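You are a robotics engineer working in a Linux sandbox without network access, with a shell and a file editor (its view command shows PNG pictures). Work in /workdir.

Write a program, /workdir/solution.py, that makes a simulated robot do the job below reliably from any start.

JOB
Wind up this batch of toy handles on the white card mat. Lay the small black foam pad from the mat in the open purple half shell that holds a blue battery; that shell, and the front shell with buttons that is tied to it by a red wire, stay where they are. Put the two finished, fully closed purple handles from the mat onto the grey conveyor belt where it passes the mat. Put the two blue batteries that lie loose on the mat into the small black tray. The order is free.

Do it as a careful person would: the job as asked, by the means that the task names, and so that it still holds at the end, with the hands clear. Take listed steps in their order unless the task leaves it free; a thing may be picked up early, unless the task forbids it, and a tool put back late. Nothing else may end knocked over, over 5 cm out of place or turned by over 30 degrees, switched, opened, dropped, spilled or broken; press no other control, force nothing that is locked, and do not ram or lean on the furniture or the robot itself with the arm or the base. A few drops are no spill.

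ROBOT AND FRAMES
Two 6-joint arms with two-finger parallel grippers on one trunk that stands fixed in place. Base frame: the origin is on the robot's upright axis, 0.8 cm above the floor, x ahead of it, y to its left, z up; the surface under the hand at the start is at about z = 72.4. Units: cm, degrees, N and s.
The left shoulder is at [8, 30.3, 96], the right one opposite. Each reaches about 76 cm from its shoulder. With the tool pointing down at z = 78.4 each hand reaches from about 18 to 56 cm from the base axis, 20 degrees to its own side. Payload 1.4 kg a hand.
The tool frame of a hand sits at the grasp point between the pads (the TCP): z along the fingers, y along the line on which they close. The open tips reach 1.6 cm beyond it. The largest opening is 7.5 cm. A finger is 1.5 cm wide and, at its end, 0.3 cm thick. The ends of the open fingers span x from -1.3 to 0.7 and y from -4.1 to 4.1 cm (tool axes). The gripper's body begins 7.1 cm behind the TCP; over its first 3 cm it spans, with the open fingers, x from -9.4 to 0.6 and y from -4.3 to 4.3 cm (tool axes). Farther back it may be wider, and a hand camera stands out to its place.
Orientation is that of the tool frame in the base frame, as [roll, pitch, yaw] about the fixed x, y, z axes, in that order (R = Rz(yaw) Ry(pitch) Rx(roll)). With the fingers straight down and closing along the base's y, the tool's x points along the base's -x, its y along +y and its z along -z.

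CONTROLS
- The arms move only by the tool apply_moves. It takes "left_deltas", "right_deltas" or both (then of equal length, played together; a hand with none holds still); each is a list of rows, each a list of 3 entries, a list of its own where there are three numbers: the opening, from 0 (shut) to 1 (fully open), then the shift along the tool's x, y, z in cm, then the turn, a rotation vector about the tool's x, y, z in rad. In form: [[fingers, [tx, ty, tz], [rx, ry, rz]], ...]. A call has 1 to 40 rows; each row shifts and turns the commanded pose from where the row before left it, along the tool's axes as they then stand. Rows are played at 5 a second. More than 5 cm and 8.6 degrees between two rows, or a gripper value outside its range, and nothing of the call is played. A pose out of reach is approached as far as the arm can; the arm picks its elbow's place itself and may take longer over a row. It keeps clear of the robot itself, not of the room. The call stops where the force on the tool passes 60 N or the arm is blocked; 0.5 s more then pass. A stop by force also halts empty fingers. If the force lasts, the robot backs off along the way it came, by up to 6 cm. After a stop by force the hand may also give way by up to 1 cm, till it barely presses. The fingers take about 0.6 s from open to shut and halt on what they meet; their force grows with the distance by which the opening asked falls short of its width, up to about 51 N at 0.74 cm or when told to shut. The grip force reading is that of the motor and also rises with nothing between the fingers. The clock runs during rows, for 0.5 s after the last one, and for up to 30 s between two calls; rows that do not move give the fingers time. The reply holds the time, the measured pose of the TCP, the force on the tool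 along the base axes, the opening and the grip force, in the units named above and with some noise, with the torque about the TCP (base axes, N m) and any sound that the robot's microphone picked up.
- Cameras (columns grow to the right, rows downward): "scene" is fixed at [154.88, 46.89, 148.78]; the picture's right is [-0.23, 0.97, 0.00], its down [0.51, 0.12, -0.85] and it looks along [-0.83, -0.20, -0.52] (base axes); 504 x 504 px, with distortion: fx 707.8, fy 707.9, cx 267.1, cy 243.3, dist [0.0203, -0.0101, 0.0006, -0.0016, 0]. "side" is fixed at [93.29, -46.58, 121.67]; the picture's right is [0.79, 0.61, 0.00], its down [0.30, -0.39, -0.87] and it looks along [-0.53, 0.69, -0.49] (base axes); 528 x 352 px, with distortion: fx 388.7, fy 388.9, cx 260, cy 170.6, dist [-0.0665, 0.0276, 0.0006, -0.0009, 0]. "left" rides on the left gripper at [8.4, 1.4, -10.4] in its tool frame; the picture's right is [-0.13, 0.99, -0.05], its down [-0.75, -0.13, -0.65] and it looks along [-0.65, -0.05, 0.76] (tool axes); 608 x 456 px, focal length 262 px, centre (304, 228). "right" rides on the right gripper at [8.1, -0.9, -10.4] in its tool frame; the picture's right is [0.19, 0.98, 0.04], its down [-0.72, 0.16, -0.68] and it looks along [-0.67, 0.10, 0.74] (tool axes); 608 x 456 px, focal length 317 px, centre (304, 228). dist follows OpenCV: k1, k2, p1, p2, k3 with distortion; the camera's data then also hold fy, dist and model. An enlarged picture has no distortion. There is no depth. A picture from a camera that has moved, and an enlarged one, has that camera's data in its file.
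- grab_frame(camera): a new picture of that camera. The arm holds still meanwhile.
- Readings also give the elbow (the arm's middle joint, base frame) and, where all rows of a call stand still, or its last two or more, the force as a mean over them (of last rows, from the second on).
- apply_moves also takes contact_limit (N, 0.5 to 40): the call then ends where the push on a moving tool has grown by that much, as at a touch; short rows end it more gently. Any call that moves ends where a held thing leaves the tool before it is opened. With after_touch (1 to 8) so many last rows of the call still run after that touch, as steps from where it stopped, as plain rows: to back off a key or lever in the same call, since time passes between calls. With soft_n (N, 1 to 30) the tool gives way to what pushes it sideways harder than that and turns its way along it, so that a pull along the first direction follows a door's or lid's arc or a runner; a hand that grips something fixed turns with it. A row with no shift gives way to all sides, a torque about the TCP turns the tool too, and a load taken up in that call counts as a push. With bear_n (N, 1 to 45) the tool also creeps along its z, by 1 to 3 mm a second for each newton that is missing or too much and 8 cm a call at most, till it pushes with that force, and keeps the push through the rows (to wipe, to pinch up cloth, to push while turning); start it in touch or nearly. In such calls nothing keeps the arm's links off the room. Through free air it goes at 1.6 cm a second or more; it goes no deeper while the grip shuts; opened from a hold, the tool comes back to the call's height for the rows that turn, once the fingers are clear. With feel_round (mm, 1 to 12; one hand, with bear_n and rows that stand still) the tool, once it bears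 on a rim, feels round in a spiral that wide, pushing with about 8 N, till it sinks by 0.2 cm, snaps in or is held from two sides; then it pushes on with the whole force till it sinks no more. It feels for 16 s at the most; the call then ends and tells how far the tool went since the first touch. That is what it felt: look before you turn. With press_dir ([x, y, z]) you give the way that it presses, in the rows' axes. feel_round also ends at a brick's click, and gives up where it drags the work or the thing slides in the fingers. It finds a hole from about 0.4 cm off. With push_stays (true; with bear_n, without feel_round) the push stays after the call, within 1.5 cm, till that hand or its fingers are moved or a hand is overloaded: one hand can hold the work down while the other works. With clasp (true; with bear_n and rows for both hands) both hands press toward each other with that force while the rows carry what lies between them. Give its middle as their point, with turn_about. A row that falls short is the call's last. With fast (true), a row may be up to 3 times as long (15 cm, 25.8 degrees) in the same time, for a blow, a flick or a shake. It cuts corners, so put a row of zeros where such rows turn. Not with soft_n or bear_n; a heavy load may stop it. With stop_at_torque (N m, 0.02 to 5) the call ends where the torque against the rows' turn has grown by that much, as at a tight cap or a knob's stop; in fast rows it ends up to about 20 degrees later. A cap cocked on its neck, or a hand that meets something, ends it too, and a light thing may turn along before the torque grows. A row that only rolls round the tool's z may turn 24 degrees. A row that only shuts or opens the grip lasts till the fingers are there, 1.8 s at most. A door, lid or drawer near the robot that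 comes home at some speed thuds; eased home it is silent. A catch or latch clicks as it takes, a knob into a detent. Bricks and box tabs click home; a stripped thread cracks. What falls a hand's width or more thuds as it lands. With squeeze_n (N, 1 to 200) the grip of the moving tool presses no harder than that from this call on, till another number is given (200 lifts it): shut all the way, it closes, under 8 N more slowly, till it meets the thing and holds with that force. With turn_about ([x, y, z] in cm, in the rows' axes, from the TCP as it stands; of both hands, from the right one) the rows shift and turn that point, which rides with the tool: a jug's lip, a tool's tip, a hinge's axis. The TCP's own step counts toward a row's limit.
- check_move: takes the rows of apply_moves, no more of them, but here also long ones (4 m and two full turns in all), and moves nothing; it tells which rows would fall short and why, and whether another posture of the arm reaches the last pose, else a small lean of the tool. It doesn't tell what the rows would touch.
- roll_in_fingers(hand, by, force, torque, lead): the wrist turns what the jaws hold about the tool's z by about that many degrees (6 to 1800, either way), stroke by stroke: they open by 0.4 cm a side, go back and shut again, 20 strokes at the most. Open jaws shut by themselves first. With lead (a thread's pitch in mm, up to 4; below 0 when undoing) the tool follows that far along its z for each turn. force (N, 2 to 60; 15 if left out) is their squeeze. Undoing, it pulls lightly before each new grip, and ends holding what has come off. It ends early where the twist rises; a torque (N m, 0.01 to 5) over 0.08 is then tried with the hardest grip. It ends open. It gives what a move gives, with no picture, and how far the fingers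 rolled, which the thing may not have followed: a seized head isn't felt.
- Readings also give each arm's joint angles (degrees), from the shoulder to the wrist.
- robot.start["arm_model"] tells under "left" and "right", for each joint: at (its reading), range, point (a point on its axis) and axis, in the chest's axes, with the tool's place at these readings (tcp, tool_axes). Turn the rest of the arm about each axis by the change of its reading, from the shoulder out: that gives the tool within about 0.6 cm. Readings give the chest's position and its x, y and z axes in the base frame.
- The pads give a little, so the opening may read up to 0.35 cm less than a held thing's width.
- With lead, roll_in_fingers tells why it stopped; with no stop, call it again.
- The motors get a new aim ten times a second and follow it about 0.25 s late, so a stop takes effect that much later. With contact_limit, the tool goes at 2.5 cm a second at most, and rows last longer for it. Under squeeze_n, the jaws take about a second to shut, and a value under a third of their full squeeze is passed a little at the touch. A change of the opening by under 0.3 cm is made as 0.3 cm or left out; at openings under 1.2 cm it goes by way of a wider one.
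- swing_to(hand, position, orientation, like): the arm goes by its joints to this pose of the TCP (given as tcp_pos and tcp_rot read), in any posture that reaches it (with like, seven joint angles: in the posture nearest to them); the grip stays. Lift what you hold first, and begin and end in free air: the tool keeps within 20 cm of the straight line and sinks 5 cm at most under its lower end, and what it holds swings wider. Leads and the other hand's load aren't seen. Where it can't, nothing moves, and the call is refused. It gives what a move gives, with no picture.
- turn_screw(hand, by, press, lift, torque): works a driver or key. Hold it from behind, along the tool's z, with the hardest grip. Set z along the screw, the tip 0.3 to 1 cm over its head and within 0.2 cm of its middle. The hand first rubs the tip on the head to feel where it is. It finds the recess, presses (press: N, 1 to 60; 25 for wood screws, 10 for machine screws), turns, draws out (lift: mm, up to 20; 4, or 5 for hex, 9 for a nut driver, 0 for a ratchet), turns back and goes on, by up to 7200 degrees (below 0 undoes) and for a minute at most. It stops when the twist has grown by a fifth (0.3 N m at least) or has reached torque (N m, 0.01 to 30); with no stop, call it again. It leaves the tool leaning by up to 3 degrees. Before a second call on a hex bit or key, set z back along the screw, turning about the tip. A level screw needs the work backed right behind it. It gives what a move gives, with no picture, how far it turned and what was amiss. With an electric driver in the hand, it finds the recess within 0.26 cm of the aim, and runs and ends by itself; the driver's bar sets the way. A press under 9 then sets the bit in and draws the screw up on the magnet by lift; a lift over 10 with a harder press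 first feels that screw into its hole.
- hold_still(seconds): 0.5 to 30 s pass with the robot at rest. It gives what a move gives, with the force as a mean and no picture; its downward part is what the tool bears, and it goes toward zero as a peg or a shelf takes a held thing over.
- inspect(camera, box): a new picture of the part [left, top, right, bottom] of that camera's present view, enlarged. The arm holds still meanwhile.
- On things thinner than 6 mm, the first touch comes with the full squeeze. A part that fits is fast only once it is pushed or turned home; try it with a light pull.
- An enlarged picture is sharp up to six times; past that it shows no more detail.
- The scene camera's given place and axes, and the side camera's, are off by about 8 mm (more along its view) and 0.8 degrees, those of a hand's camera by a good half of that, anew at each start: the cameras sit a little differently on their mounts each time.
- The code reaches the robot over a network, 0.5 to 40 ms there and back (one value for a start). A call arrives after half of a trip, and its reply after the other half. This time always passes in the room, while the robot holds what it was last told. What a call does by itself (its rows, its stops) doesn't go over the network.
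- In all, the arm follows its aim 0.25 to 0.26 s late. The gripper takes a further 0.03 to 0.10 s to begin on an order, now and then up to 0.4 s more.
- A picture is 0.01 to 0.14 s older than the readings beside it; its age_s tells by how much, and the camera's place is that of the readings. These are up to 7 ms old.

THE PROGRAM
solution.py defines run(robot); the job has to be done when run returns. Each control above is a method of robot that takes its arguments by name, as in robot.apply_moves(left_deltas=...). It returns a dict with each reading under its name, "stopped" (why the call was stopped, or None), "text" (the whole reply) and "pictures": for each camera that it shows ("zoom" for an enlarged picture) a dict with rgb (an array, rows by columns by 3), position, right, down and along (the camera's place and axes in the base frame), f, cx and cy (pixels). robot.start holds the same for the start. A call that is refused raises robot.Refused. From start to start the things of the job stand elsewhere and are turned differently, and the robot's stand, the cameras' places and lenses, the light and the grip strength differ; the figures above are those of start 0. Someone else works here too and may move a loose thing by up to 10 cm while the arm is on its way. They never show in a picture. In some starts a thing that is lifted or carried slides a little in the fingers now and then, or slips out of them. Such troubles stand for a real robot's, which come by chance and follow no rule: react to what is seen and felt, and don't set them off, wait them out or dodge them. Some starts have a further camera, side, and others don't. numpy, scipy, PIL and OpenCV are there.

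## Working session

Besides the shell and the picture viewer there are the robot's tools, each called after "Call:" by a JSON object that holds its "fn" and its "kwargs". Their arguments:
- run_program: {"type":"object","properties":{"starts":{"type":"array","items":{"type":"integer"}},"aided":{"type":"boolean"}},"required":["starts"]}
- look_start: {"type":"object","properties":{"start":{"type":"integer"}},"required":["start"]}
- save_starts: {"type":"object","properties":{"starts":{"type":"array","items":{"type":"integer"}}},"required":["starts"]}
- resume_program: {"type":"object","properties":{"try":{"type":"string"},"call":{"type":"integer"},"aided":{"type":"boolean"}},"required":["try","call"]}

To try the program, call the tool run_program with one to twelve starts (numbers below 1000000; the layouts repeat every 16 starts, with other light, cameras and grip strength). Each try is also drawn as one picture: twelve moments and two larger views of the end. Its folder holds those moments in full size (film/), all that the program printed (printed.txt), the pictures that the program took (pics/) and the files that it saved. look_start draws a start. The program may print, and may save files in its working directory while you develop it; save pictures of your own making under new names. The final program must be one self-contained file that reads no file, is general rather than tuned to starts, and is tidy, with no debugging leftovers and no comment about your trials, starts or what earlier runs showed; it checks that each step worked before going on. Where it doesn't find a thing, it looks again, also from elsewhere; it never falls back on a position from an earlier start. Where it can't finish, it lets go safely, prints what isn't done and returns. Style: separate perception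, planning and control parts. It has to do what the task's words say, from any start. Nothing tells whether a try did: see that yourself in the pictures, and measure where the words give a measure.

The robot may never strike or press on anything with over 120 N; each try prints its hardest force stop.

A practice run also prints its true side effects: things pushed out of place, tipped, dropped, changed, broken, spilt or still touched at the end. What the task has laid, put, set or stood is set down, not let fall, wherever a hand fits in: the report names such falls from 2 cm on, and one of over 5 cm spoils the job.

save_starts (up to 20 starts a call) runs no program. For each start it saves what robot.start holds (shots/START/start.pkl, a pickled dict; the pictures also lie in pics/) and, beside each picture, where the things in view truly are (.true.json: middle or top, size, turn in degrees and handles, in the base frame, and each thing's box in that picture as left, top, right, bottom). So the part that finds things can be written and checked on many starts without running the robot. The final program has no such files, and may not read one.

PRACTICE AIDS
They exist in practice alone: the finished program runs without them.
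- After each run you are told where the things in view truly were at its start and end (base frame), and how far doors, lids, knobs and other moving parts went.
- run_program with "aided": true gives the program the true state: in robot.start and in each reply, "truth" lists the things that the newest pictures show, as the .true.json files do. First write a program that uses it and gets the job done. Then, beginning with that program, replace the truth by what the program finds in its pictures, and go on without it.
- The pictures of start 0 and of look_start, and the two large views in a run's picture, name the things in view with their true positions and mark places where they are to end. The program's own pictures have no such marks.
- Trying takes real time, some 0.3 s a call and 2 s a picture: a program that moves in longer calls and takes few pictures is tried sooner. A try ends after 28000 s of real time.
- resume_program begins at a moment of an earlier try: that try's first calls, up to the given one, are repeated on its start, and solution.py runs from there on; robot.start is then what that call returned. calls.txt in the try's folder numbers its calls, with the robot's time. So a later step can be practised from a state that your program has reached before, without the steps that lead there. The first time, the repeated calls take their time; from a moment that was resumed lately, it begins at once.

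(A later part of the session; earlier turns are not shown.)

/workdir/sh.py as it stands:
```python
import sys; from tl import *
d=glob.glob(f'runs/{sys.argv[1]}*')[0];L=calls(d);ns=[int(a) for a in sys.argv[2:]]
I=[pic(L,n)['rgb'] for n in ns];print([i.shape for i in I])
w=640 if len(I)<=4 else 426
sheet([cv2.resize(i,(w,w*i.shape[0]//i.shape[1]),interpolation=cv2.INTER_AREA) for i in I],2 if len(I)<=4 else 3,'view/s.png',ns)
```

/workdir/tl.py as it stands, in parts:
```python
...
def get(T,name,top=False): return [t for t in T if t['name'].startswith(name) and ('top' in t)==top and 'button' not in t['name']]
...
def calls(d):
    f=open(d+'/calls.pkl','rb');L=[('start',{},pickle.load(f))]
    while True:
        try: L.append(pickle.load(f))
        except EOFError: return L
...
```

```bash
cd /workdir && awk '/^LAYOUT/{c++} c>=1' runs/009_start0/dbg.txt | grep -v 'p3.0\|sight' | sed 's/  */ /g' | head -120 | cut -c1-150
```

```text
LAYOUT ha[-13.4, -12.2] ha[-12.2, 12.9] fr[-6.7, 0.5] op[-2.6, -0.2] ba[-16.6, 3.6] ba[-18.0, -1.9] tr[-31.3, 13.0] fo[8.9, -4.2] [ -0. -16.13 -0.2 ]
PLAN battery left a0>0 b-8 open3.0 m34 @2.6,-0.0,-36 c3.1 lift3.0 [41.86 12.19 71.27] [28.86 -0.3 71.37]
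track battery 0.93 1.0 [-0.07 0.04 0. ] 0
 #33 l p0.8 [41.78 12.24 75.01] err [ 0.04 -0.16 0.15 -0.13 -0.13 -0.1 ] F [-0.2, 0.5, 1.7] w 2.93
track battery 0.93 1.0 [ 0.03 -0.06 0. ] 0
 #35 l p0.4 [41.86 12.18 74.41] err [-0.06 0.05 -0.04 0.22 0.29 -0.03] F [-2.1, 1.8, 2.0] w 2.93
 #36 l p0.4 [41.84 12.24 73.73] err [ 0. -0.04 -0.02 0.08 0.06 -0.03] F [-0.1, -0.4, 1.6] w 2.93
 #37 l p0.4 [41.81 12.3 73.06] err [-0.01 -0.04 0.06 -0.03 -0.03 0.06] F [-0.4, 0.4, 1.7] w 2.93
 #38 shut w 1.25 16.4 [41.79 12.25 73.02]
 #39 l p0.8 [41.76 12.32 76.06] err [-0. 0.01 -0.17 -0.08 0.19 -0.09] F [0.3, 0.2, -2.2] w 1.25
 #40 l p2.0 [28.96 -0.17 76.06] err [ 0.07 -0.17 -0.13 -0.09 -0.16 0.21] F [2.3, -1.8, 0.2] w 1.25
track tray 0.98 0.66 [-0.5 0.07 0. ] -1
 #42 l p0.8 [28.92 -0.67 75.16] err [-0.21 0.23 -0.03 0.16 0.36 -0.06] F [-2.8, 2.7, 1.2] w 1.25
 #44 l p0.4 [28.92 -0.67 74.97] err [-0.03 0.13 -0.05 0.33 0.09 0.04] F [-2.6, 4.4, 2.1] w 1.25
 #45 l p0.4 [28.91 -0.61 74.04] err [-0.06 0. -0.05 0.09 0.11 -0.08] F [-1.6, 2.8, 1.4] w 1.25
 #46 l p0.4 [28.92 -0.67 73.16] err [ 0.03 -0.11 0.2 -0.08 -0.08 -0.2 ] F [0.1, 0.0, 2.3] w 1.25
 #47 open 1.75 1.76
 #48 l p0.8 [28.92 -0.67 78.16] err [ 0.12 -0.2 0.13 -0.55 -0.34 -0.11] F [2.9, -2.1, -1.6] w 1.76
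track battery 1.0 1.0 [-0.28 -0.37 0. ] 0
PLAN battery left a0>0 b-8 open3.0 m31 @-2.1,0.0,-24 c1.7 lift3.0 [36.18 12.83 71.27] [28.56 -5.43 71.37]
track battery 0.93 1.0 [-0.05 0.04 0. ] -1
 #52 l p0.8 [36.08 12.9 75.01] err [ 0.06 0.04 -0.13 0.22 0.07 0.15] F [0.2, -1.9, 0.7] w 2.95
track battery 0.92 1.0 [-0.03 -0.06 0. ] 0
 #54 l p0.4 [36.16 12.91 73.96] err [ 0.06 0.09 -0.01 0.24 -0.05 0.24] F [-0.6, -0.4, 2.2] w 2.95
 #55 l p0.4 [36.14 12.91 73.06] err [ 0.01 0.08 0.06 0.34 -0.07 0.06] F [-0.8, -0.5, 2.1] w 2.95
 #56 shut w 1.25 15.0 [36.2 12.92 73.04]
 #57 l p0.8 [36.07 12.96 76.06] err [ 0.13 0.03 0.02 -0.06 0.1 -0.05] F [-0.1, 0.0, -2.7] w 1.25
 #58 l p2.0 [28.63 -5.29 76.06] err [ 0.08 0.05 0.08 -0.02 -0.02 0.09] F [-2.5, 4.6, 0.9] w 1.25
track tray 0.93 0.71 [-0.06 -0.07 0. ] 1
 #60 l p0.8 [28.73 -5.35 75.16] err [-0.1 0.08 0.06 0.13 -0.04 -0.02] F [-0.5, 3.0, 1.4] w 1.25
 #62 l p0.4 [28.66 -5.29 74.53] err [ 0.16 -0.17 0.05 -0.45 -0.32 0.08] F [0.3, 0.6, 2.3] w 1.25
 #63 l p0.4 [28.69 -5.32 73.84] err [ 0.08 -0.09 0.1 -0.23 -0.2 0.04] F [-0.3, 0.9, 2.1] w 1.25
 #64 l p0.4 [28.73 -5.35 73.16] err [ 0.03 -0.15 0.15 -0.32 -0.26 0.05] F [-0.6, 1.3, 2.2] w 1.25
 #65 open 1.75 1.76
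 #66 l p0.8 [28.73 -5.35 78.16] err [ 0.16 -0.18 0.14 -0.45 -0.3 -0.03] F [1.4, -3.1, -2.1] w 1.76
track battery 1.0 1.0 [-0.26 0.21 0. ] -2
PLAN handle left a-8>-8 b0 open4.8 m9 @13.8,6.7,-0 c1.2 lift2.5 [51.48 17.95 71.27] [59.14 46.16 71.07]
track handle 0.99 1.0 [ 0.03 -0.02 0. ] 1
 #70 l p0.8 [50.92 17.93 76.69] err [-0.17 0.15 -0.11 0.14 0.31 0.1 ] F [-5.3, 1.1, 1.0] w 4.84
track handle 0.99 1.0 [0.09 0.04 0. ] 0
 #72 l p0.4 [50.95 17.91 75.83] err [-0.02 -0.01 -0.1 0.04 0.14 -0.1 ] F [-4.5, 1.6, 1.3] w 4.84
 #73 l p0.4 [51.1 17.88 75.03] err [-0.08 -0. -0.02 0.08 0.18 -0.1 ] F [-5.1, 2.2, 0.5] w 4.84
 #74 l p0.4 [51.26 17.86 74.23] err [-0.02 -0.02 -0.11 0.12 0.22 0. ] F [-5.3, 0.6, 1.5] w 4.84
 #75 l p0.4 [51.42 17.83 73.42] err [-0.03 0.09 -0. 0.05 0.06 0.11] F [-3.8, 0.9, 0.9] w 4.84
 #76 shut w 3.23 30.6 [51.57 17.86 73.38]
 #77 l p0.8 [51.39 17.95 75.92] err [-0.1 0.07 -0.52 0.34 0.47 -0.1 ] F [0.7, -0.8, -2.3] w 3.23
 #78 l p2.0 [59.05 46.15 75.92] err [ 0.04 0.17 0.16 0.19 -0.25 0.02] F [-8.3, -2.3, 0.3] w 3.23
 #80 l p0.8 [59.05 46.15 75.22] err [ 0.01 -0.1 0.04 -0.28 0.31 -0.11] F [6.6, 1.3, -2.0] w 3.23
 #82 l p0.4 [59.05 46.15 74.22] err [ 0.01 -0.06 0.03 0.01 -0.24 -0. ] F [-0.2, -0.6, 1.2] w 3.23
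 #83 l p0.4 [59.05 46.15 73.22] err [ 0.07 -0.09 -0.04 -0.12 -0.19 -0.1 ] F [-1.6, -1.1, 1.1] w 3.23
 #84 open 4.0 4.05
 #85 l p0.8 [58.35 46.09 78.22] err [-0.07 -0.15 -0.24 -0.26 0.3 0. ] F [-0.3, -0.4, -2.5] w 4.05
track handle 0.01 0.7 [-3.04 1.98 0. ] 7
LAYOUT ha[-12.2, 12.9] ha[13.7, -19.7]* fr[-6.6, 0.4] op[-2.6, -0.2] ba[-31.2, 13.0]* ba[-29.2, 12.5]* tr[-31.3, 13.0] fo[9.0, -4.2] [ -0. -15.88 -0.2
PLAN handle left a8>8 b-8 open4.8 m8 @-5.9,6.7,0 c1.2 lift3.0 [26.4 16.07 71.27] [60.81 26.6 71.07]
track handle 0.98 1.0 [0.18 0.01 0. ] 1
 #110 l p0.8 [25.81 16.28 76.76] err [-0.01 -0.11 0.09 -0.05 0.06 -0.16] F [1.2, 0.8, 1.4] w 4.84
track handle 0.98 0.98 [-0.01 -0.04 0. ] 0
 #112 l p0.4 [26.01 16.16 75.91] err [-0.05 -0.02 0.01 0.03 -0.02 0.1 ] F [0.6, 0.0, 1.6] w 4.84
 #113 l p0.4 [26.11 16.22 75.09] err [-0.1 -0.02 -0.13 0.07 -0.13 -0.09] F [-0.5, -0.9, 2.0] w 4.84
 #114 l p0.4 [26.21 16.27 74.28] err [-0.05 -0.07 -0.05 -0.01 -0.15 -0.08] F [-1.8, -0.1, 0.8] w 4.84
 #115 l p0.4 [26.31 16.32 73.46] err [ 0.03 -0.08 0.01 -0.06 -0.37 0.05] F [-0.9, -0.5, 1.5] w 4.84
 #116 shut w 3.12 30.7 [26.33 16.21 73.47]
 #117 l p0.8 [26.3 16.16 76.46] err [ 0.11 -0.08 0.1 -0.36 -0.55 -0.23] F [-0.6, 0.4, -3.0] w 3.12
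 #118 l p2.0 [60.7 26.68 76.46] err [-0.18 -0.19 -0.48 0.07 0.42 0.08] F [-12.8, 0.8, -0.7] w 3.12
 #120 l p0.8 [60.7 26.68 75.26] err [ 0.01 -0.06 -0.13 0.04 0.32 -0.02] F [7.6, -1.2, 0.6] w 3.12
 #122 l p0.4 [60.71 26.63 74.2 ] err [-0.02 -0.18 -0.02 -0.16 0.09 -0.11] F [0.5, -1.0, 0.8] w 3.12
 #123 l p0.4 [60.7 26.68 73.26] err [-0.15 -0.12 0.07 -0.23 0.39 -0.06] F [-4.8, -0.5, 1.3] w 3.12
 #124 open 4.04 4.03
 #125 l p0.8 [60.01 26.61 78.26] err [-0.15 -0.06 -0.25 -0.04 0.61 0.01] F [-1.4, -0.2, -2.2] w 4.03
track handle 0.99 0.99 [-0.05 -0.06 0. ] 0
PLAN foam pad left a-0>-0 b0 open3.0 m26 @-4.4,-0.0,0 c2.0 lift4.0 [40.79 39.2 71.27] [33.93 26.12 72.23]
track pad 0.83 [-0.02 0. 0. ]
 #130 l p0.8 [40.8 39.18 74.95] err [-0.04 -0.05 0.02 -0.23 0.2 -0.07] F [-0.2, -1.1, 1.1] w 3.01
track pad 0.69 [-0.09 -0.06 0. ]
 #133 l p0.4 [40.89 39.12 74.06] err [-0. 0.05 0.06 0.02 -0.05 0.22] F [0.1, -1.4, 1.9] w 3.01
 #134 l p0.4 [40.89 39.11 73.17] err [0.07 0.03 0.09 0.1 0.03 0.14] F [-0.5, 0.1, 2.1] w 3.01
 #135 shut w 0.24 18.6 [40.86 39.15 73.02]
 #136 open 3.02 3.06
 #137 l p1.0 [40.89 39.11 78.17] err [ 0.18 0.1 0.1 0.1 -0.29 0.05] F [-1.7, -1.2, -1.9] w 3.06
LAYOUT ha[-6.1, -22.4]* ha[13.7, -19.6]* fr[-6.6, 0.2] op[-2.6, -0.2] ba[-31.0, 13.0]* ba[-31.4, 13.1]* tr[-31.2, 13.0] fo[9.0, -4.3] [ 0. -15.88 -0.2
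PLAN foam pad left a-0>-0 b0 open3.0 m32 @-4.4,-0.0,0 c2.0 lift4.0 [40.89 39.25 71.27] [33.92 26.14 72.23]
track pad 0.88 [-0.06 -0.02 0. ]
 #162 l p0.8 [40.93 39.2 74.96] err [-0.05 -0.05 -0.06 -0.19 0.21 0.19] F [0.0, 0.7, 1.9] w 3.06
track pad 0.62 [0.06 0.1 0. ]
 #165 l p0.4 [40.82 39.22 74.7 ] err [ 0.04 -0.01 0.03 0.08 -0.09 0.03] F [3.1, 1.6, -2.3] w 3.06
 #166 l p0.4 [40.84 39.22 73.95] err [-0.23 -0.14 -0.14 -0.08 0.34 0.01] F [-2.5, -0.9, 0.7] w 3.06
 #167 l p0.4 [40.82 39.22 73.17] err [ 0.02 -0.04 0.15 0.02 0.1 0.03] F [-3.8, -1.4, 1.5] w 3.06
 #168 shut w 0.44 5.6 [41.05 39.27 73.26]
 #169 l p0.8 [40.89 39.25 77.17] err [ 0.36 0.1 0.44 0.35 -0.84 0.06] F [2.7, 0.9, -2.0] w 0.44
 #170 l p2.0 [33.92 26.14 77.17] err [-0.16 0.14 -0.07 -0.28 0.46 0.21] F [4.1, 0.9, -1.3] w 0.44
track open shell 0.93 0.2 [-0.03 0. 0. ] 0
 #172 l p2.0 [40.89 39.25 77.17] err [-0.12 -0.29 -0.29 -0.07 0.59 -0.09] F [-5.9, -2.1, 1.2] w 0.44
 #173 l p0.4 [40.78 39.03 75.95] err [-0.07 -0.22 -0.29 -0.08 0.34 -0.05] F [0.9, 0.8, 1.4] w 0.44
 #174 l p0.4 [40.79 39.09 75.02] err [-0.13 -0.16 -0.21 -0.08 0.39 -0.01] F [0.0, 0.4, 1.8] w 0.44
 #175 l p0.4 [40.81 39.16 74.09] err [-0.13 -0.19 -0.23 -0.13 0.63 0.04] F [-1.6, -1.1, 1.5] w 0.44
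 #176 l p0.4 [40.82 39.22 73.17] err [-0.02 -0.25 -0.07 0.07 0.42 -0.02] F [-1.1, -0.6, 2.8] w 0.44
 #177 open 1.65 1.65
 #178 l p0.8 [40.82 39.22 78.17] err [ 0.1 -0.18 -0.05 -0.06 0.49 -0.01] F [-0.2, -0.5, -2.0] w 1.65
LAYOUT ha[-5.9, -22.4]* ha[13.8, -19.7]* fr[-6.7, 0.3] op[-2.6, -0.3] ba[-32.8, 13.5]* ba[-31.3, 13.0]* ba[-32.8, 13.5]* tr[-31.3, 12.9] fo[8.4, -4.0]
PLAN foam pad left a-0>-0 b0 open3.0 m31 @-4.5,-0.0,0 c1.8 lift4.0 [40.57 38.57 71.27] [34.02 26.15 72.24]
track pad 0.89 [-0.13 0.03 0. ]
 #203 l p0.8 [40.59 38.44 74.97] err [ 0.07 -0.05 0.14 0.04 0.06 0.09] F [-0.9, -0.2, 2.4] w 3.04
track pad 0.68 [ 0.13 -0.13 0. ]
 #206 l p0.4 [40.67 38.6 74.82] err [ 0.08 -0.06 0.18 0.03 -0.06 0.17] F [0.9, -0.4, 1.3] w 3.04
 #207 l p0.4 [40.71 38.57 74.08] err [-0.12 -0.05 -0.1 -0.02 0.07 0.09] F [-0.2, 0.2, 1.6] w 3.04
 #208 l p0.4 [40.67 38.6 73.17] err [-0.1 -0.11 -0.04 -0.08 0.23 -0.13] F [-3.3, -1.3, 2.1] w 3.04
 #209 shut w 0.07 51.3 [40.75 38.55 73.03]
 #210 open 3.04 3.06
 #211 l p1.0 [40.67 38.6 78.17] err [-0.03 -0.12 -0. 0.02 -0.06 -0.03] F [0.1, 0.2, -2.8] w 3.06
LAYOUT ha[-6.0, -22.4]* ha[13.9, -19.9]* fr[-6.7, 0.6] op[-2.6, -0.3] ba[-29.1, 12.5]* ba[-31.4, 13.1]* tr[-31.2, 13.0] fo[8.4, -3.4] [ -0. -15.88 -0.
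PLAN foam pad left a-0>-0 b0 open3.0 m41 @-4.4,-0.0,0 c1.7 lift4.0 [40.06 38.5 71.27] [34.03 26.18 72.22]
track pad 0.87 [-0.03 -0.08 0. ]
 #236 l p0.8 [40.14 38.49 74.96] err [-0.15 -0.19 -0.05 -0.4 0.49 0.28] F [-0.6, 1.2, 1.6] w 3.06
track pad 0.71 [-0.02 0.09 0. ]
 #239 l p0.4 [40.09 38.4 74.02] err [ 0.06 -0.04 0.12 0.12 -0.11 0.4 ] F [0.1, -0.2, 1.4] w 3.06
 #240 l p0.4 [40.06 38.45 73.17] err [ 0.13 0.03 0.17 0.02 -0.36 0.3 ] F [-0.4, -0.2, 1.0] w 3.06
 #241 shut w 0.0 51.4 [40.17 38.45 73.3 ]
 #242 open 3.01 2.99
 #243 l p1.0 [40.06 38.45 78.17] err [ 0.22 0.02 0.3 0.12 -0.35 0.1 ] F [0.3, 0.2, -2.9] w 2.99
```

```bash
cd /workdir && python sh.py 009 41 49 67 71 79 86 119 126 171
```

```text
[(456, 608, 3), (456, 608, 3), (456, 608, 3), (456, 608, 3), (456, 608, 3), (456, 608, 3), (456, 608, 3), (456, 608, 3), (456, 608, 3)]
```

View /workdir/view/s.png

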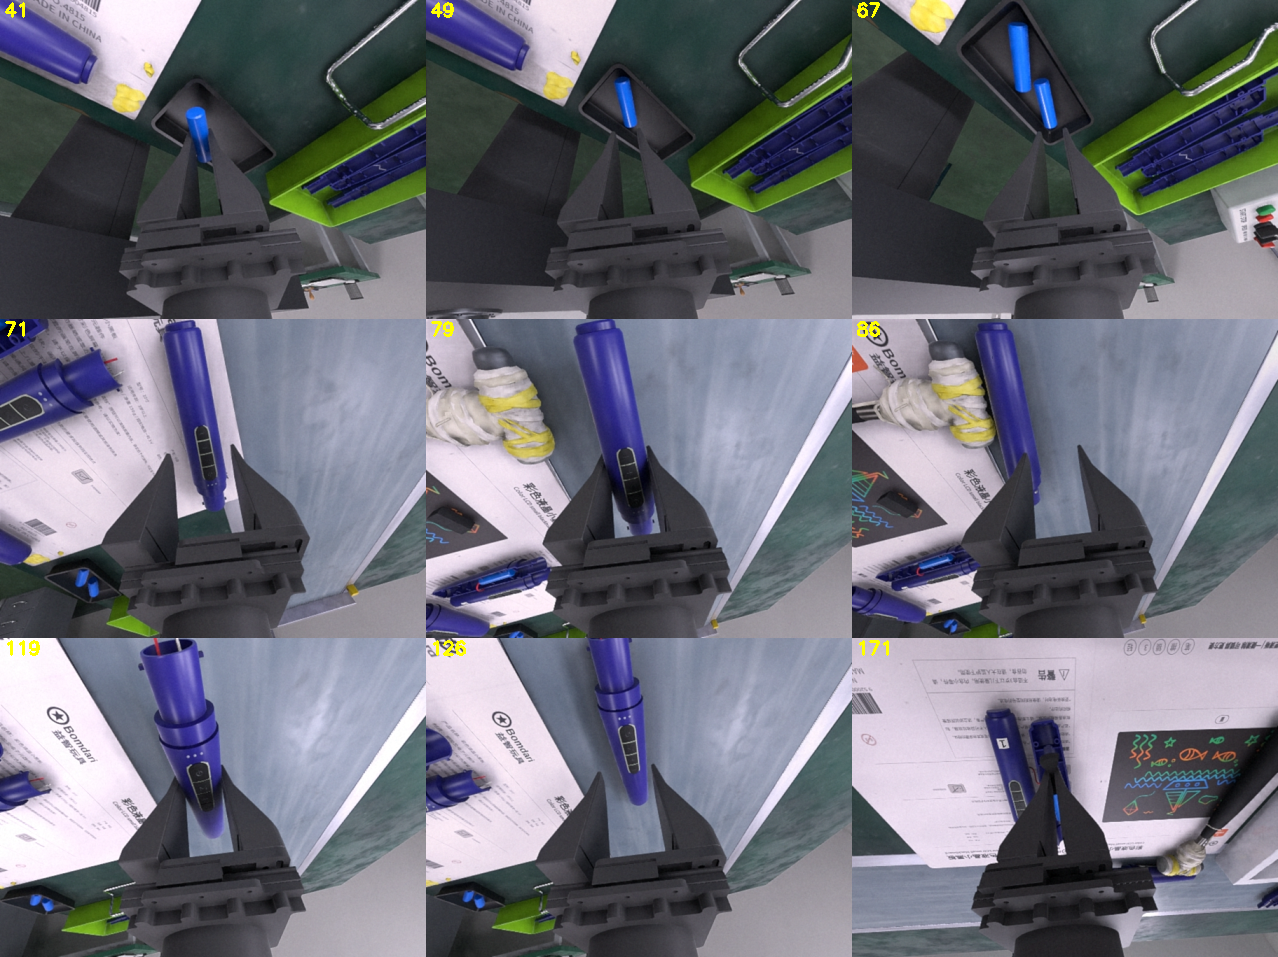

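```bash
cd /workdir && sed -n '82,88p' runs/009_start0/calls.txt | cut -c1-200; cat > t21.py <<'EOF'
from tl import *
L=calls('runs/009_start0')
for n in (69,71,79,81,86,109,111,119,121,126):
    r=L[n][2]
    print(n,[(t['name'][22:].replace('button',''),t['centre'],t.get('yaw'),t.get('tilt')) for t in r['truth'] if ('twelve' if n<100 else 'fourteen') in t['name'] and 'plus' not in t['name'] and 'mode' not in t['name']])
print([t for t in L[86][2]['truth'] if 'twelve' in t['name']][:1])
print(L[84][1],L[85][1])
EOF
python t21.py
```

```text
82 151.1 s apply_moves
83 152.6 s apply_moves
84 153.8 s apply_moves
85 156.5 s apply_moves
86 156.5 s inspect
87 160.5 s apply_moves
88 160.5 s inspect
69 [(' twelve', [52.2, 17.5, 74.1], 180.0, 2), (' twelve power ', [52.2, 15.5, 76.0], None, None), (' twelve minus ', [52.2, 19.4, 75.6], None, None)]
71 [(' twelve', [52.2, 17.5, 74.1], 180.0, 2), (' twelve minus ', [52.2, 19.4, 75.6], None, None), (' twelve power ', [52.2, 15.5, 76.0], None, None)]
79 [(' twelve', [59.9, 45.7, 76.9], -174.0, 3), (' twelve minus ', [59.8, 47.5, 78.4], None, None), (' twelve power ', [60.2, 43.7, 78.8], None, None)]
81 [(' twelve', [59.7, 45.6, 76.0], -174.0, 3), (' twelve minus ', [59.5, 47.5, 77.5], None, None), (' twelve power ', [59.9, 43.6, 77.8], None, None)]
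86 [(' twelve', [56.0, 45.5, 73.9], -3.0, 135), (' twelve power ', [54.7, 43.3, 72.8], None, None)]
109 [(' fourteen', [27.3, 16.2, 74.1], 7.0, 2), (' fourteen power ', [27.0, 18.3, 76.0], None, None), (' fourteen minus ', [27.5, 14.4, 75.6], None, None)]
111 [(' fourteen', [27.3, 16.2, 74.1], 7.0, 2), (' fourteen minus ', [27.5, 14.4, 75.6], None, None), (' fourteen power ', [27.0, 18.3, 76.0], None, None)]
119 [(' fourteen', [61.0, 26.2, 77.5], 7.0, 3), (' fourteen minus ', [61.2, 24.3, 79.0], None, None), (' fourteen power ', [60.8, 28.2, 79.3], None, None)]
121 [(' fourteen', [61.4, 26.9, 75.8], 7.0, 3), (' fourteen minus ', [61.7, 25.0, 77.3], None, None), (' fourteen power ', [61.2, 28.9, 77.7], None, None)]
126 [(' fourteen', [61.4, 26.9, 73.9], 7.0, 2), (' fourteen power ', [61.2, 28.9, 75.7], None, None), (' fourteen minus ', [61.7, 25.0, 75.4], None, None)]
[{'name': 'finished handle number twelve', 'centre': [56.0, 45.5, 73.9], 'size': [3.6, 17.2, 3.5], 'yaw': -3.0, 'tilt': 135, 'foot_top_z': [71.0, 76.8]}]
{'left_deltas': [[np.float64(0.5334237750176257), [0.0, 0.0, 0.0], [0.0, 0.0, 0.0]], [np.float64(0.5334237750176257), [0.0, 0.0, 0.0], [0.0, 0.0, 0.0]]]} {'left_deltas': [[np.float64(0.5334237750176257), [0.00690137467343277, 0.027981010279333418, -0.3588618997119113], [-0.0009955609521353271, 0.0001831872858490782, 8.39632674775389e-05]], [np.float64(0.5334237750176257), [0.013938950566526387, 0.05667536459249334, -0.717665189764233], [-0.0019911219042706473, 0.0003663745716981538, 0.0001679265349550601]], [np.float64(0.5334237750176257), [0.014211500128979537, 0.05810184146413633, -0.7175457652139556], [-0.0019911219042705996, 0.00036637457169815283, 0.00016792653495506662]], [np.float64(0.5334237750176257), [0.014484244918087086, 0.059528031835256456, -0.7174234007675437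], [-0.001991121904270609, 0.0003663745716981516, 0.0001679265349550807]], [np.float64(0.5334237750176257), [0.014757183808249863, 0.06095392982005876, -0.7172980969300369], [-0.0019911219042706065, 0.00036637457169815636, 0.0001679265349550596]], [np.float64(0.5334237750176257), [0.015030315673023154, 0.06237952953381409, -0.7171698542185254], [-0.0019911219042706304, 0.00036637457169815294, 0.00016792653495506437]], [np.float64(0.5334237750176257), [0.015303639385209067, 0.0638048250931007, -0.7170386731622642], [-0.001991121904270617, 0.0003663745716981526, 0.00016792653495507643]], [np.float64(0.5334237750176257), [0.015577153816799694, 0.06522981061569055, -0.7169045543026726], [-0.001991121904270605, 0.0003663745716981515, 0.00016792653495506383]], [np.float64(0.5334237750176257), [0.01585085783903395, 0.06665448022076248, -0.716767498193235], [-0.0019911219042706403, 0.00036637457169815164, 0.00016792653495506998]], [np.float64(0.5334237750176257), [0.008062375161131285, 0.034039414014316094, -0.35831375269978594], [-0.000995560952135298, 0.0001831872858490721, 8.396326747754593e-05]], [np.float64(0.5334237750176257), [0.0, 0.0, 0.0], [4.6461476816945076e-18, 2.5011929738449906e-18, 1.0481123397032606e-18]]]}
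```

```bash
cd /workdir && cat > solution.py <<'EOF'
import numpy as np
def run(robot):
    Z=[0,0,0]
    def show(tag,r):
        T=robot.inspect(camera='left',box=[0,0,608,456])['truth']
        print(tag,r['left_tcp_pos'],r['left_width'],[(t['centre'],t.get('tilt')) for t in T if 'twelve' in t['name'] and ('tilt' in t or 'power' in t['name'])])
    def mv(o,rows,**k): return robot.apply_moves(left_deltas=[[o/7.5,t,w] for t,w in rows],**k)
    show('held',mv(0,[(Z,Z)]))
    show('open',mv(4.0,[(Z,Z)]*2))
    show('wait',mv(4.0,[(Z,Z)]*10))
    for k in range(4): show('up',mv(4.0,[([0,0.03,-0.35],Z)]*2))
    show('wait',mv(4.0,[(Z,Z)]*10))
EOF
```

```text
(no output)
```

Call:
{"fn": "resume_program", "kwargs": {"try": "009_start0", "call": 83, "aided": true}}

```text
start 0: the program ran to its end; ended at 163 s after 16 calls; force stops 0; side effects: the hand isn't clear of finished; picture: runs/010_start0/film.png
truly, at the start (base frame, cm): foam pad middle [41.5, 39.0, 73.1]; toy handle number one middle [39.2, 27.1, 73.2], turned -76.0 degrees; finished handle number twelve middle [52.2, 17.5, 74.1], turned 180.0 degrees; conveyor belt top [69.0, 28.5, 72.3], turned -85.0 degrees; finished handle number fourteen middle [27.3, 16.2, 74.1], turned 7.0 degrees; spare battery middle [37.1, 12.7, 73.2], turned 40.0 degrees; small parts tray top [29.8, -3.1, 72.6], turned 178.0 degrees; spare battery middle [42.7, 12.1, 73.2], turned 38.0 degrees; small parts tray middle [29.8, -3.1, 73.2], turned 178.0 degrees; crumpled wad of tape middle [26.9, 5.0, 72.6], turned -10.0 degrees; crumpled wad of tape middle [30.4, 5.1, 72.6], turned -123.0 degrees; card mat top [38.2, 29.9, 72.5], turned -83.0 degrees; battery middle [40.3, 27.4, 73.6], turned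 -76.0 degrees; battery lead middle [36.9, 24.7, 73.5]; toy handle number one minus button middle [37.5, 22.6, 74.5], slid to -0.0 (shut 0.0, open 0.1); flat strip of tape middle [23.1, 30.9, 72.6], turned -53.0 degrees
truly, at the end (base frame, cm): foam pad middle [41.5, 39.0, 73.1]; toy handle number one middle [39.2, 27.1, 73.2], turned -76.0 degrees; finished handle number twelve middle [59.3, 45.6, 73.9], turned -174.0 degrees; conveyor belt top [69.0, 28.5, 72.3], turned -85.0 degrees; finished handle number fourteen middle [27.3, 16.2, 74.1], turned 7.0 degrees; spare battery middle [29.3, -5.0, 73.2], turned -26.0 degrees; small parts tray top [29.8, -3.1, 72.6], turned 178.0 degrees; spare battery middle [30.2, -0.6, 73.2], turned -38.0 degrees; finished handle number twelve plus button middle [58.8, 46.2, 75.4], slid to -0.0 (shut 0.0, open 0.1); finished handle number twelve mode button middle [58.9, 45.0, 75.6], slid to -0.0 (shut 0.0, open 0.1); finished handle number twelve minus button middle [58.7, 47.4, 75.3], slid to -0.0 (shut 0.0, open 0.1); finished handle number twelve power button middle [59.0, 43.5, 75.7], slid to -0.0 (shut 0.0, open 0.1); padded hammer middle [41.0, 48.4, 74.0], turned 5.0 degrees; battery middle [40.3, 27.4, 73.6], turned -76.0 degrees; card mat top [38.2, 29.9, 72.5], turned -83.0 degrees; toy handle number one power button middle [41.4, 23.3, 74.7], slid to -0.0 (shut 0.0, open 0.1)
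truly, parts that move: toy handle number one minus button slides from 0 (shut) to 1 (open) mm: -0 at the start, -0 to -0 on the way, -0 at the end; finished handle number fourteen minus button slides from 0 (shut) to 1 (open) mm: -0 at the start, -0 to -0 on the way, -0 at the end; finished handle number fourteen plus button slides from 0 (shut) to 1 (open) mm: -0 at the start, -0 to -0 on the way, -0 at the end; finished handle number fourteen mode button slides from 0 (shut) to 1 (open) mm: -0 at the start, -0 to -0 on the way, -0 at the end; finished handle number fourteen power button slides from 0 (shut) to 1 (open) mm: -0 at the start, -0 to -0 on the way, -0 at the end; speed dial turns from -90 (shut) to 90 (open) degrees: 0 at the start, 0 to 0 on the way, 0 at the end; stop button slides from 0 (shut) to 4 (open) mm: -0 at the start, -0 to -0 on the way, -0 at the end; start button slides from 0 (shut) to 4 (open) mm: -0 at the start, -0 to -0 on the way, -0 at the end
held [59.94, 46.33, 74.8] 3.23 [([59.8, 45.7, 74.1], 3), ([60.1, 43.6, 75.9], None)]
open [59.99, 46.38, 74.81] 4.05 [([59.9, 45.7, 73.9], 4), ([60.2, 43.6, 75.8], None)]
wait [59.99, 46.38, 74.81] 4.05 [([59.9, 45.7, 73.9], 4), ([60.2, 43.6, 75.8], None)]
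up [59.94, 46.34, 74.92] 4.05 [([59.9, 45.7, 73.9], 4), ([60.2, 43.6, 75.8], None)]
up [59.63, 46.31, 74.93] 4.05 [([59.4, 45.6, 73.9], 16), ([59.1, 43.5, 75.7], None)]
up [59.68, 46.33, 75.82] 4.05 [([59.3, 45.6, 73.9], 17), ([59.0, 43.5, 75.7], None)]
up [59.43, 46.35, 76.4] 4.05 [([59.3, 45.6, 73.9], 17), ([59.0, 43.5, 75.7], None)]
wait [59.45, 46.28, 76.4] 4.05 [([59.3, 45.6, 73.9], 17), ([59.0, 43.5, 75.7], None)]
```

```bash
cd /workdir && cat > solution.py <<'EOF'
import numpy as np
def run(robot):
    Z=[0,0,0]
    def mv(o,n,**k):
        r=robot.apply_moves(left_deltas=[[o/7.5,Z,Z]]*n,**k); return (r['left_width'],r['left_gripper_force'])
    for q in (1,1.5,2,2,3,3,4):
        print(q,mv(0,4,squeeze_n=q),mv(0,4),mv(0,10)); mv(3.0,3)
    mv(3.0,2,squeeze_n=200)
    print([mv(o,3) for o in (2.0,1.6,1.25,0.9)]); mv(3,3)
    for o in (1.0,0.8,0.7,0.6): print(o,mv(o,4),mv(o,4)); mv(3,3)
    for o in (0.7,0.5,0.4): print('q2',o,mv(o,4,squeeze_n=2),mv(o,4)); mv(3,3)
    print(mv(0,4,squeeze_n=2))
    r=robot.apply_moves(left_deltas=[[0,[0,0,-0.5],Z]]*6);print(r['left_width'],r['left_gripper_force'])
    print([t for t in robot.inspect(camera='left',box=[200,120,400,270])['truth'] if 'foam pad' in t['name']])
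    r=robot.apply_moves(left_deltas=[[0,[0,0,0.5],Z]]*6)
    print('release',mv(1.1,2),mv(1.5,2))
    robot.apply_moves(left_deltas=[[0.4,[0,0,-0.5],Z]]*8)
    print('air',mv(0,4,squeeze_n=2),mv(0,4),mv(3,3),mv(0,4,squeeze_n=1),mv(3,3),mv(0.7,4,squeeze_n=200),mv(3,3))
EOF
```

```text
(no output)
```

Call:
{"fn": "resume_program", "kwargs": {"try": "009_start0", "call": 134, "aided": true}}

```text
start 0: the program ran to its end; ended at 355 s after 69 calls; force stops 0; side effects: none; picture: runs/011_start0/film.png
truly, at the start (base frame, cm): foam pad middle [41.5, 39.0, 73.1]; toy handle number one middle [39.2, 27.1, 73.2], turned -76.0 degrees; finished handle number twelve middle [52.2, 17.5, 74.1], turned 180.0 degrees; conveyor belt top [69.0, 28.5, 72.3], turned -85.0 degrees; finished handle number fourteen middle [27.3, 16.2, 74.1], turned 7.0 degrees; spare battery middle [37.1, 12.7, 73.2], turned 40.0 degrees; small parts tray top [29.8, -3.1, 72.6], turned 178.0 degrees; spare battery middle [42.7, 12.1, 73.2], turned 38.0 degrees; small parts tray middle [29.8, -3.1, 73.2], turned 178.0 degrees; crumpled wad of tape middle [26.9, 5.0, 72.6], turned -10.0 degrees; crumpled wad of tape middle [30.4, 5.1, 72.6], turned -123.0 degrees; card mat top [38.2, 29.9, 72.5], turned -83.0 degrees; battery middle [40.3, 27.4, 73.6], turned -76.0 degrees; battery lead middle [36.9, 24.7, 73.5]; toy handle number one minus button middle [37.5, 22.6, 74.5], slid to -0.0 (shut 0.0, open 0.1); flat strip of tape middle [23.1, 30.9, 72.6], turned -53.0 degrees
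truly, at the end (base frame, cm): foam pad middle [42.0, 38.6, 73.1]; toy handle number one middle [39.2, 27.1, 73.2], turned -76.0 degrees; finished handle number twelve middle [56.0, 45.5, 73.9], turned -3.0 degrees; conveyor belt top [69.0, 28.5, 72.3], turned -85.0 degrees; finished handle number fourteen middle [61.4, 26.9, 73.9], turned 7.0 degrees; spare battery middle [29.3, -5.0, 73.2], turned -26.0 degrees; small parts tray top [29.8, -3.1, 72.6], turned 178.0 degrees; spare battery middle [30.2, -0.6, 73.2], turned -38.0 degrees; card mat top [38.2, 29.9, 72.5], turned -83.0 degrees; battery middle [40.3, 27.4, 73.6], turned -76.0 degrees; padded hammer middle [41.0, 48.4, 74.0], turned 5.0 degrees; finished handle number twelve power button middle [54.7, 43.3, 72.8], slid to -0.0 (shut 0.0, open 0.1); battery lead middle [36.9, 24.7, 73.5]; finished handle number twelve mode button middle [54.8, 44.8, 72.7], slid to -0.0 (shut 0.0, open 0.1); toy handle number one power button middle [41.4, 23.3, 74.7], slid to -0.0 (shut 0.0, open 0.1); finished handle number twelve plus button middle [54.8, 46.0, 72.7], slid to -0.0 (shut 0.0, open 0.1)
truly, parts that move: toy handle number one minus button slides from 0 (shut) to 1 (open) mm: -0 at the start, -0 to -0 on the way, -0 at the end; finished handle number twelve plus button slides from 0 (shut) to 1 (open) mm: -0 at the start, -0 to -0 on the way, -0 at the end; finished handle number twelve mode button slides from 0 (shut) to 1 (open) mm: -0 at the start, -0 to -0 on the way, -0 at the end; finished handle number twelve minus button slides from 0 (shut) to 1 (open) mm: -0 at the start, -0 to -0 on the way, -0 at the end; finished handle number twelve power button slides from 0 (shut) to 1 (open) mm: -0 at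 the start, -0 to -0 on the way, -0 at the end; toy handle number one power button slides from 0 (shut) to 1 (open) mm: -0 at the start, -0 to -0 on the way, -0 at the end; toy handle number one plus button slides from 0 (shut) to 1 (open) mm: -0 at the start, -0 to -0 on the way, -0 at the end; toy handle number one mode button slides from 0 (shut) to 1 (open) mm: -0 at the start, -0 to -0 on the way, -0 at the end
1 (1.12, 1.2) (1.12, 0.6) (1.12, 0.3)
1.5 (1.14, 0.5) (1.14, 1.0) (1.14, 0.7)
2 (0.62, 2.9) (0.62, 3.0) (0.62, 2.9)
2 (0.9, 1.2) (0.9, 1.8) (0.9, 1.9)
3 (0.07, 51.0) (0.07, 51.2) (0.07, 50.9)
3 (0.79, 1.6) (0.07, 50.8) (0.07, 50.8)
4 (0.07, 51.7) (0.07, 50.7) (0.07, 50.9)
[(1.96, 0.0), (1.56, 0.3), (1.19, 0.4), (0.79, 1.6)]
1.0 (0.99, 0.6) (0.99, 0.8)
0.8 (0.84, 2.2) (0.84, 1.5)
0.7 (0.68, 2.2) (0.68, 1.7)
0.6 (0.64, 2.5) (0.64, 2.9)
q2 0.7 (0.75, 1.8) (0.75, 1.5)
q2 0.5 (0.77, 1.5) (0.77, 1.2)
q2 0.4 (0.66, 2.9) (0.66, 1.9)
(0.77, 1.9)
0.77 1.3
[{'name': 'foam pad', 'centre': [41.2, 38.3, 75.1], 'corners': [[42.4, 37.0, 75.3], [41.1, 40.0, 74.6], [40.2, 39.7, 74.6], [41.1, 36.5, 74.9]], 'top_z': 75.6}]
release (1.08, 0.7) (1.47, 0.0)
air (0.0, 13.8) (0.0, 13.7) (2.99, 0.0) (0.0, 10.0) (2.99, 0.1) (0.59, 0.1) (2.99, 0.0)
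```

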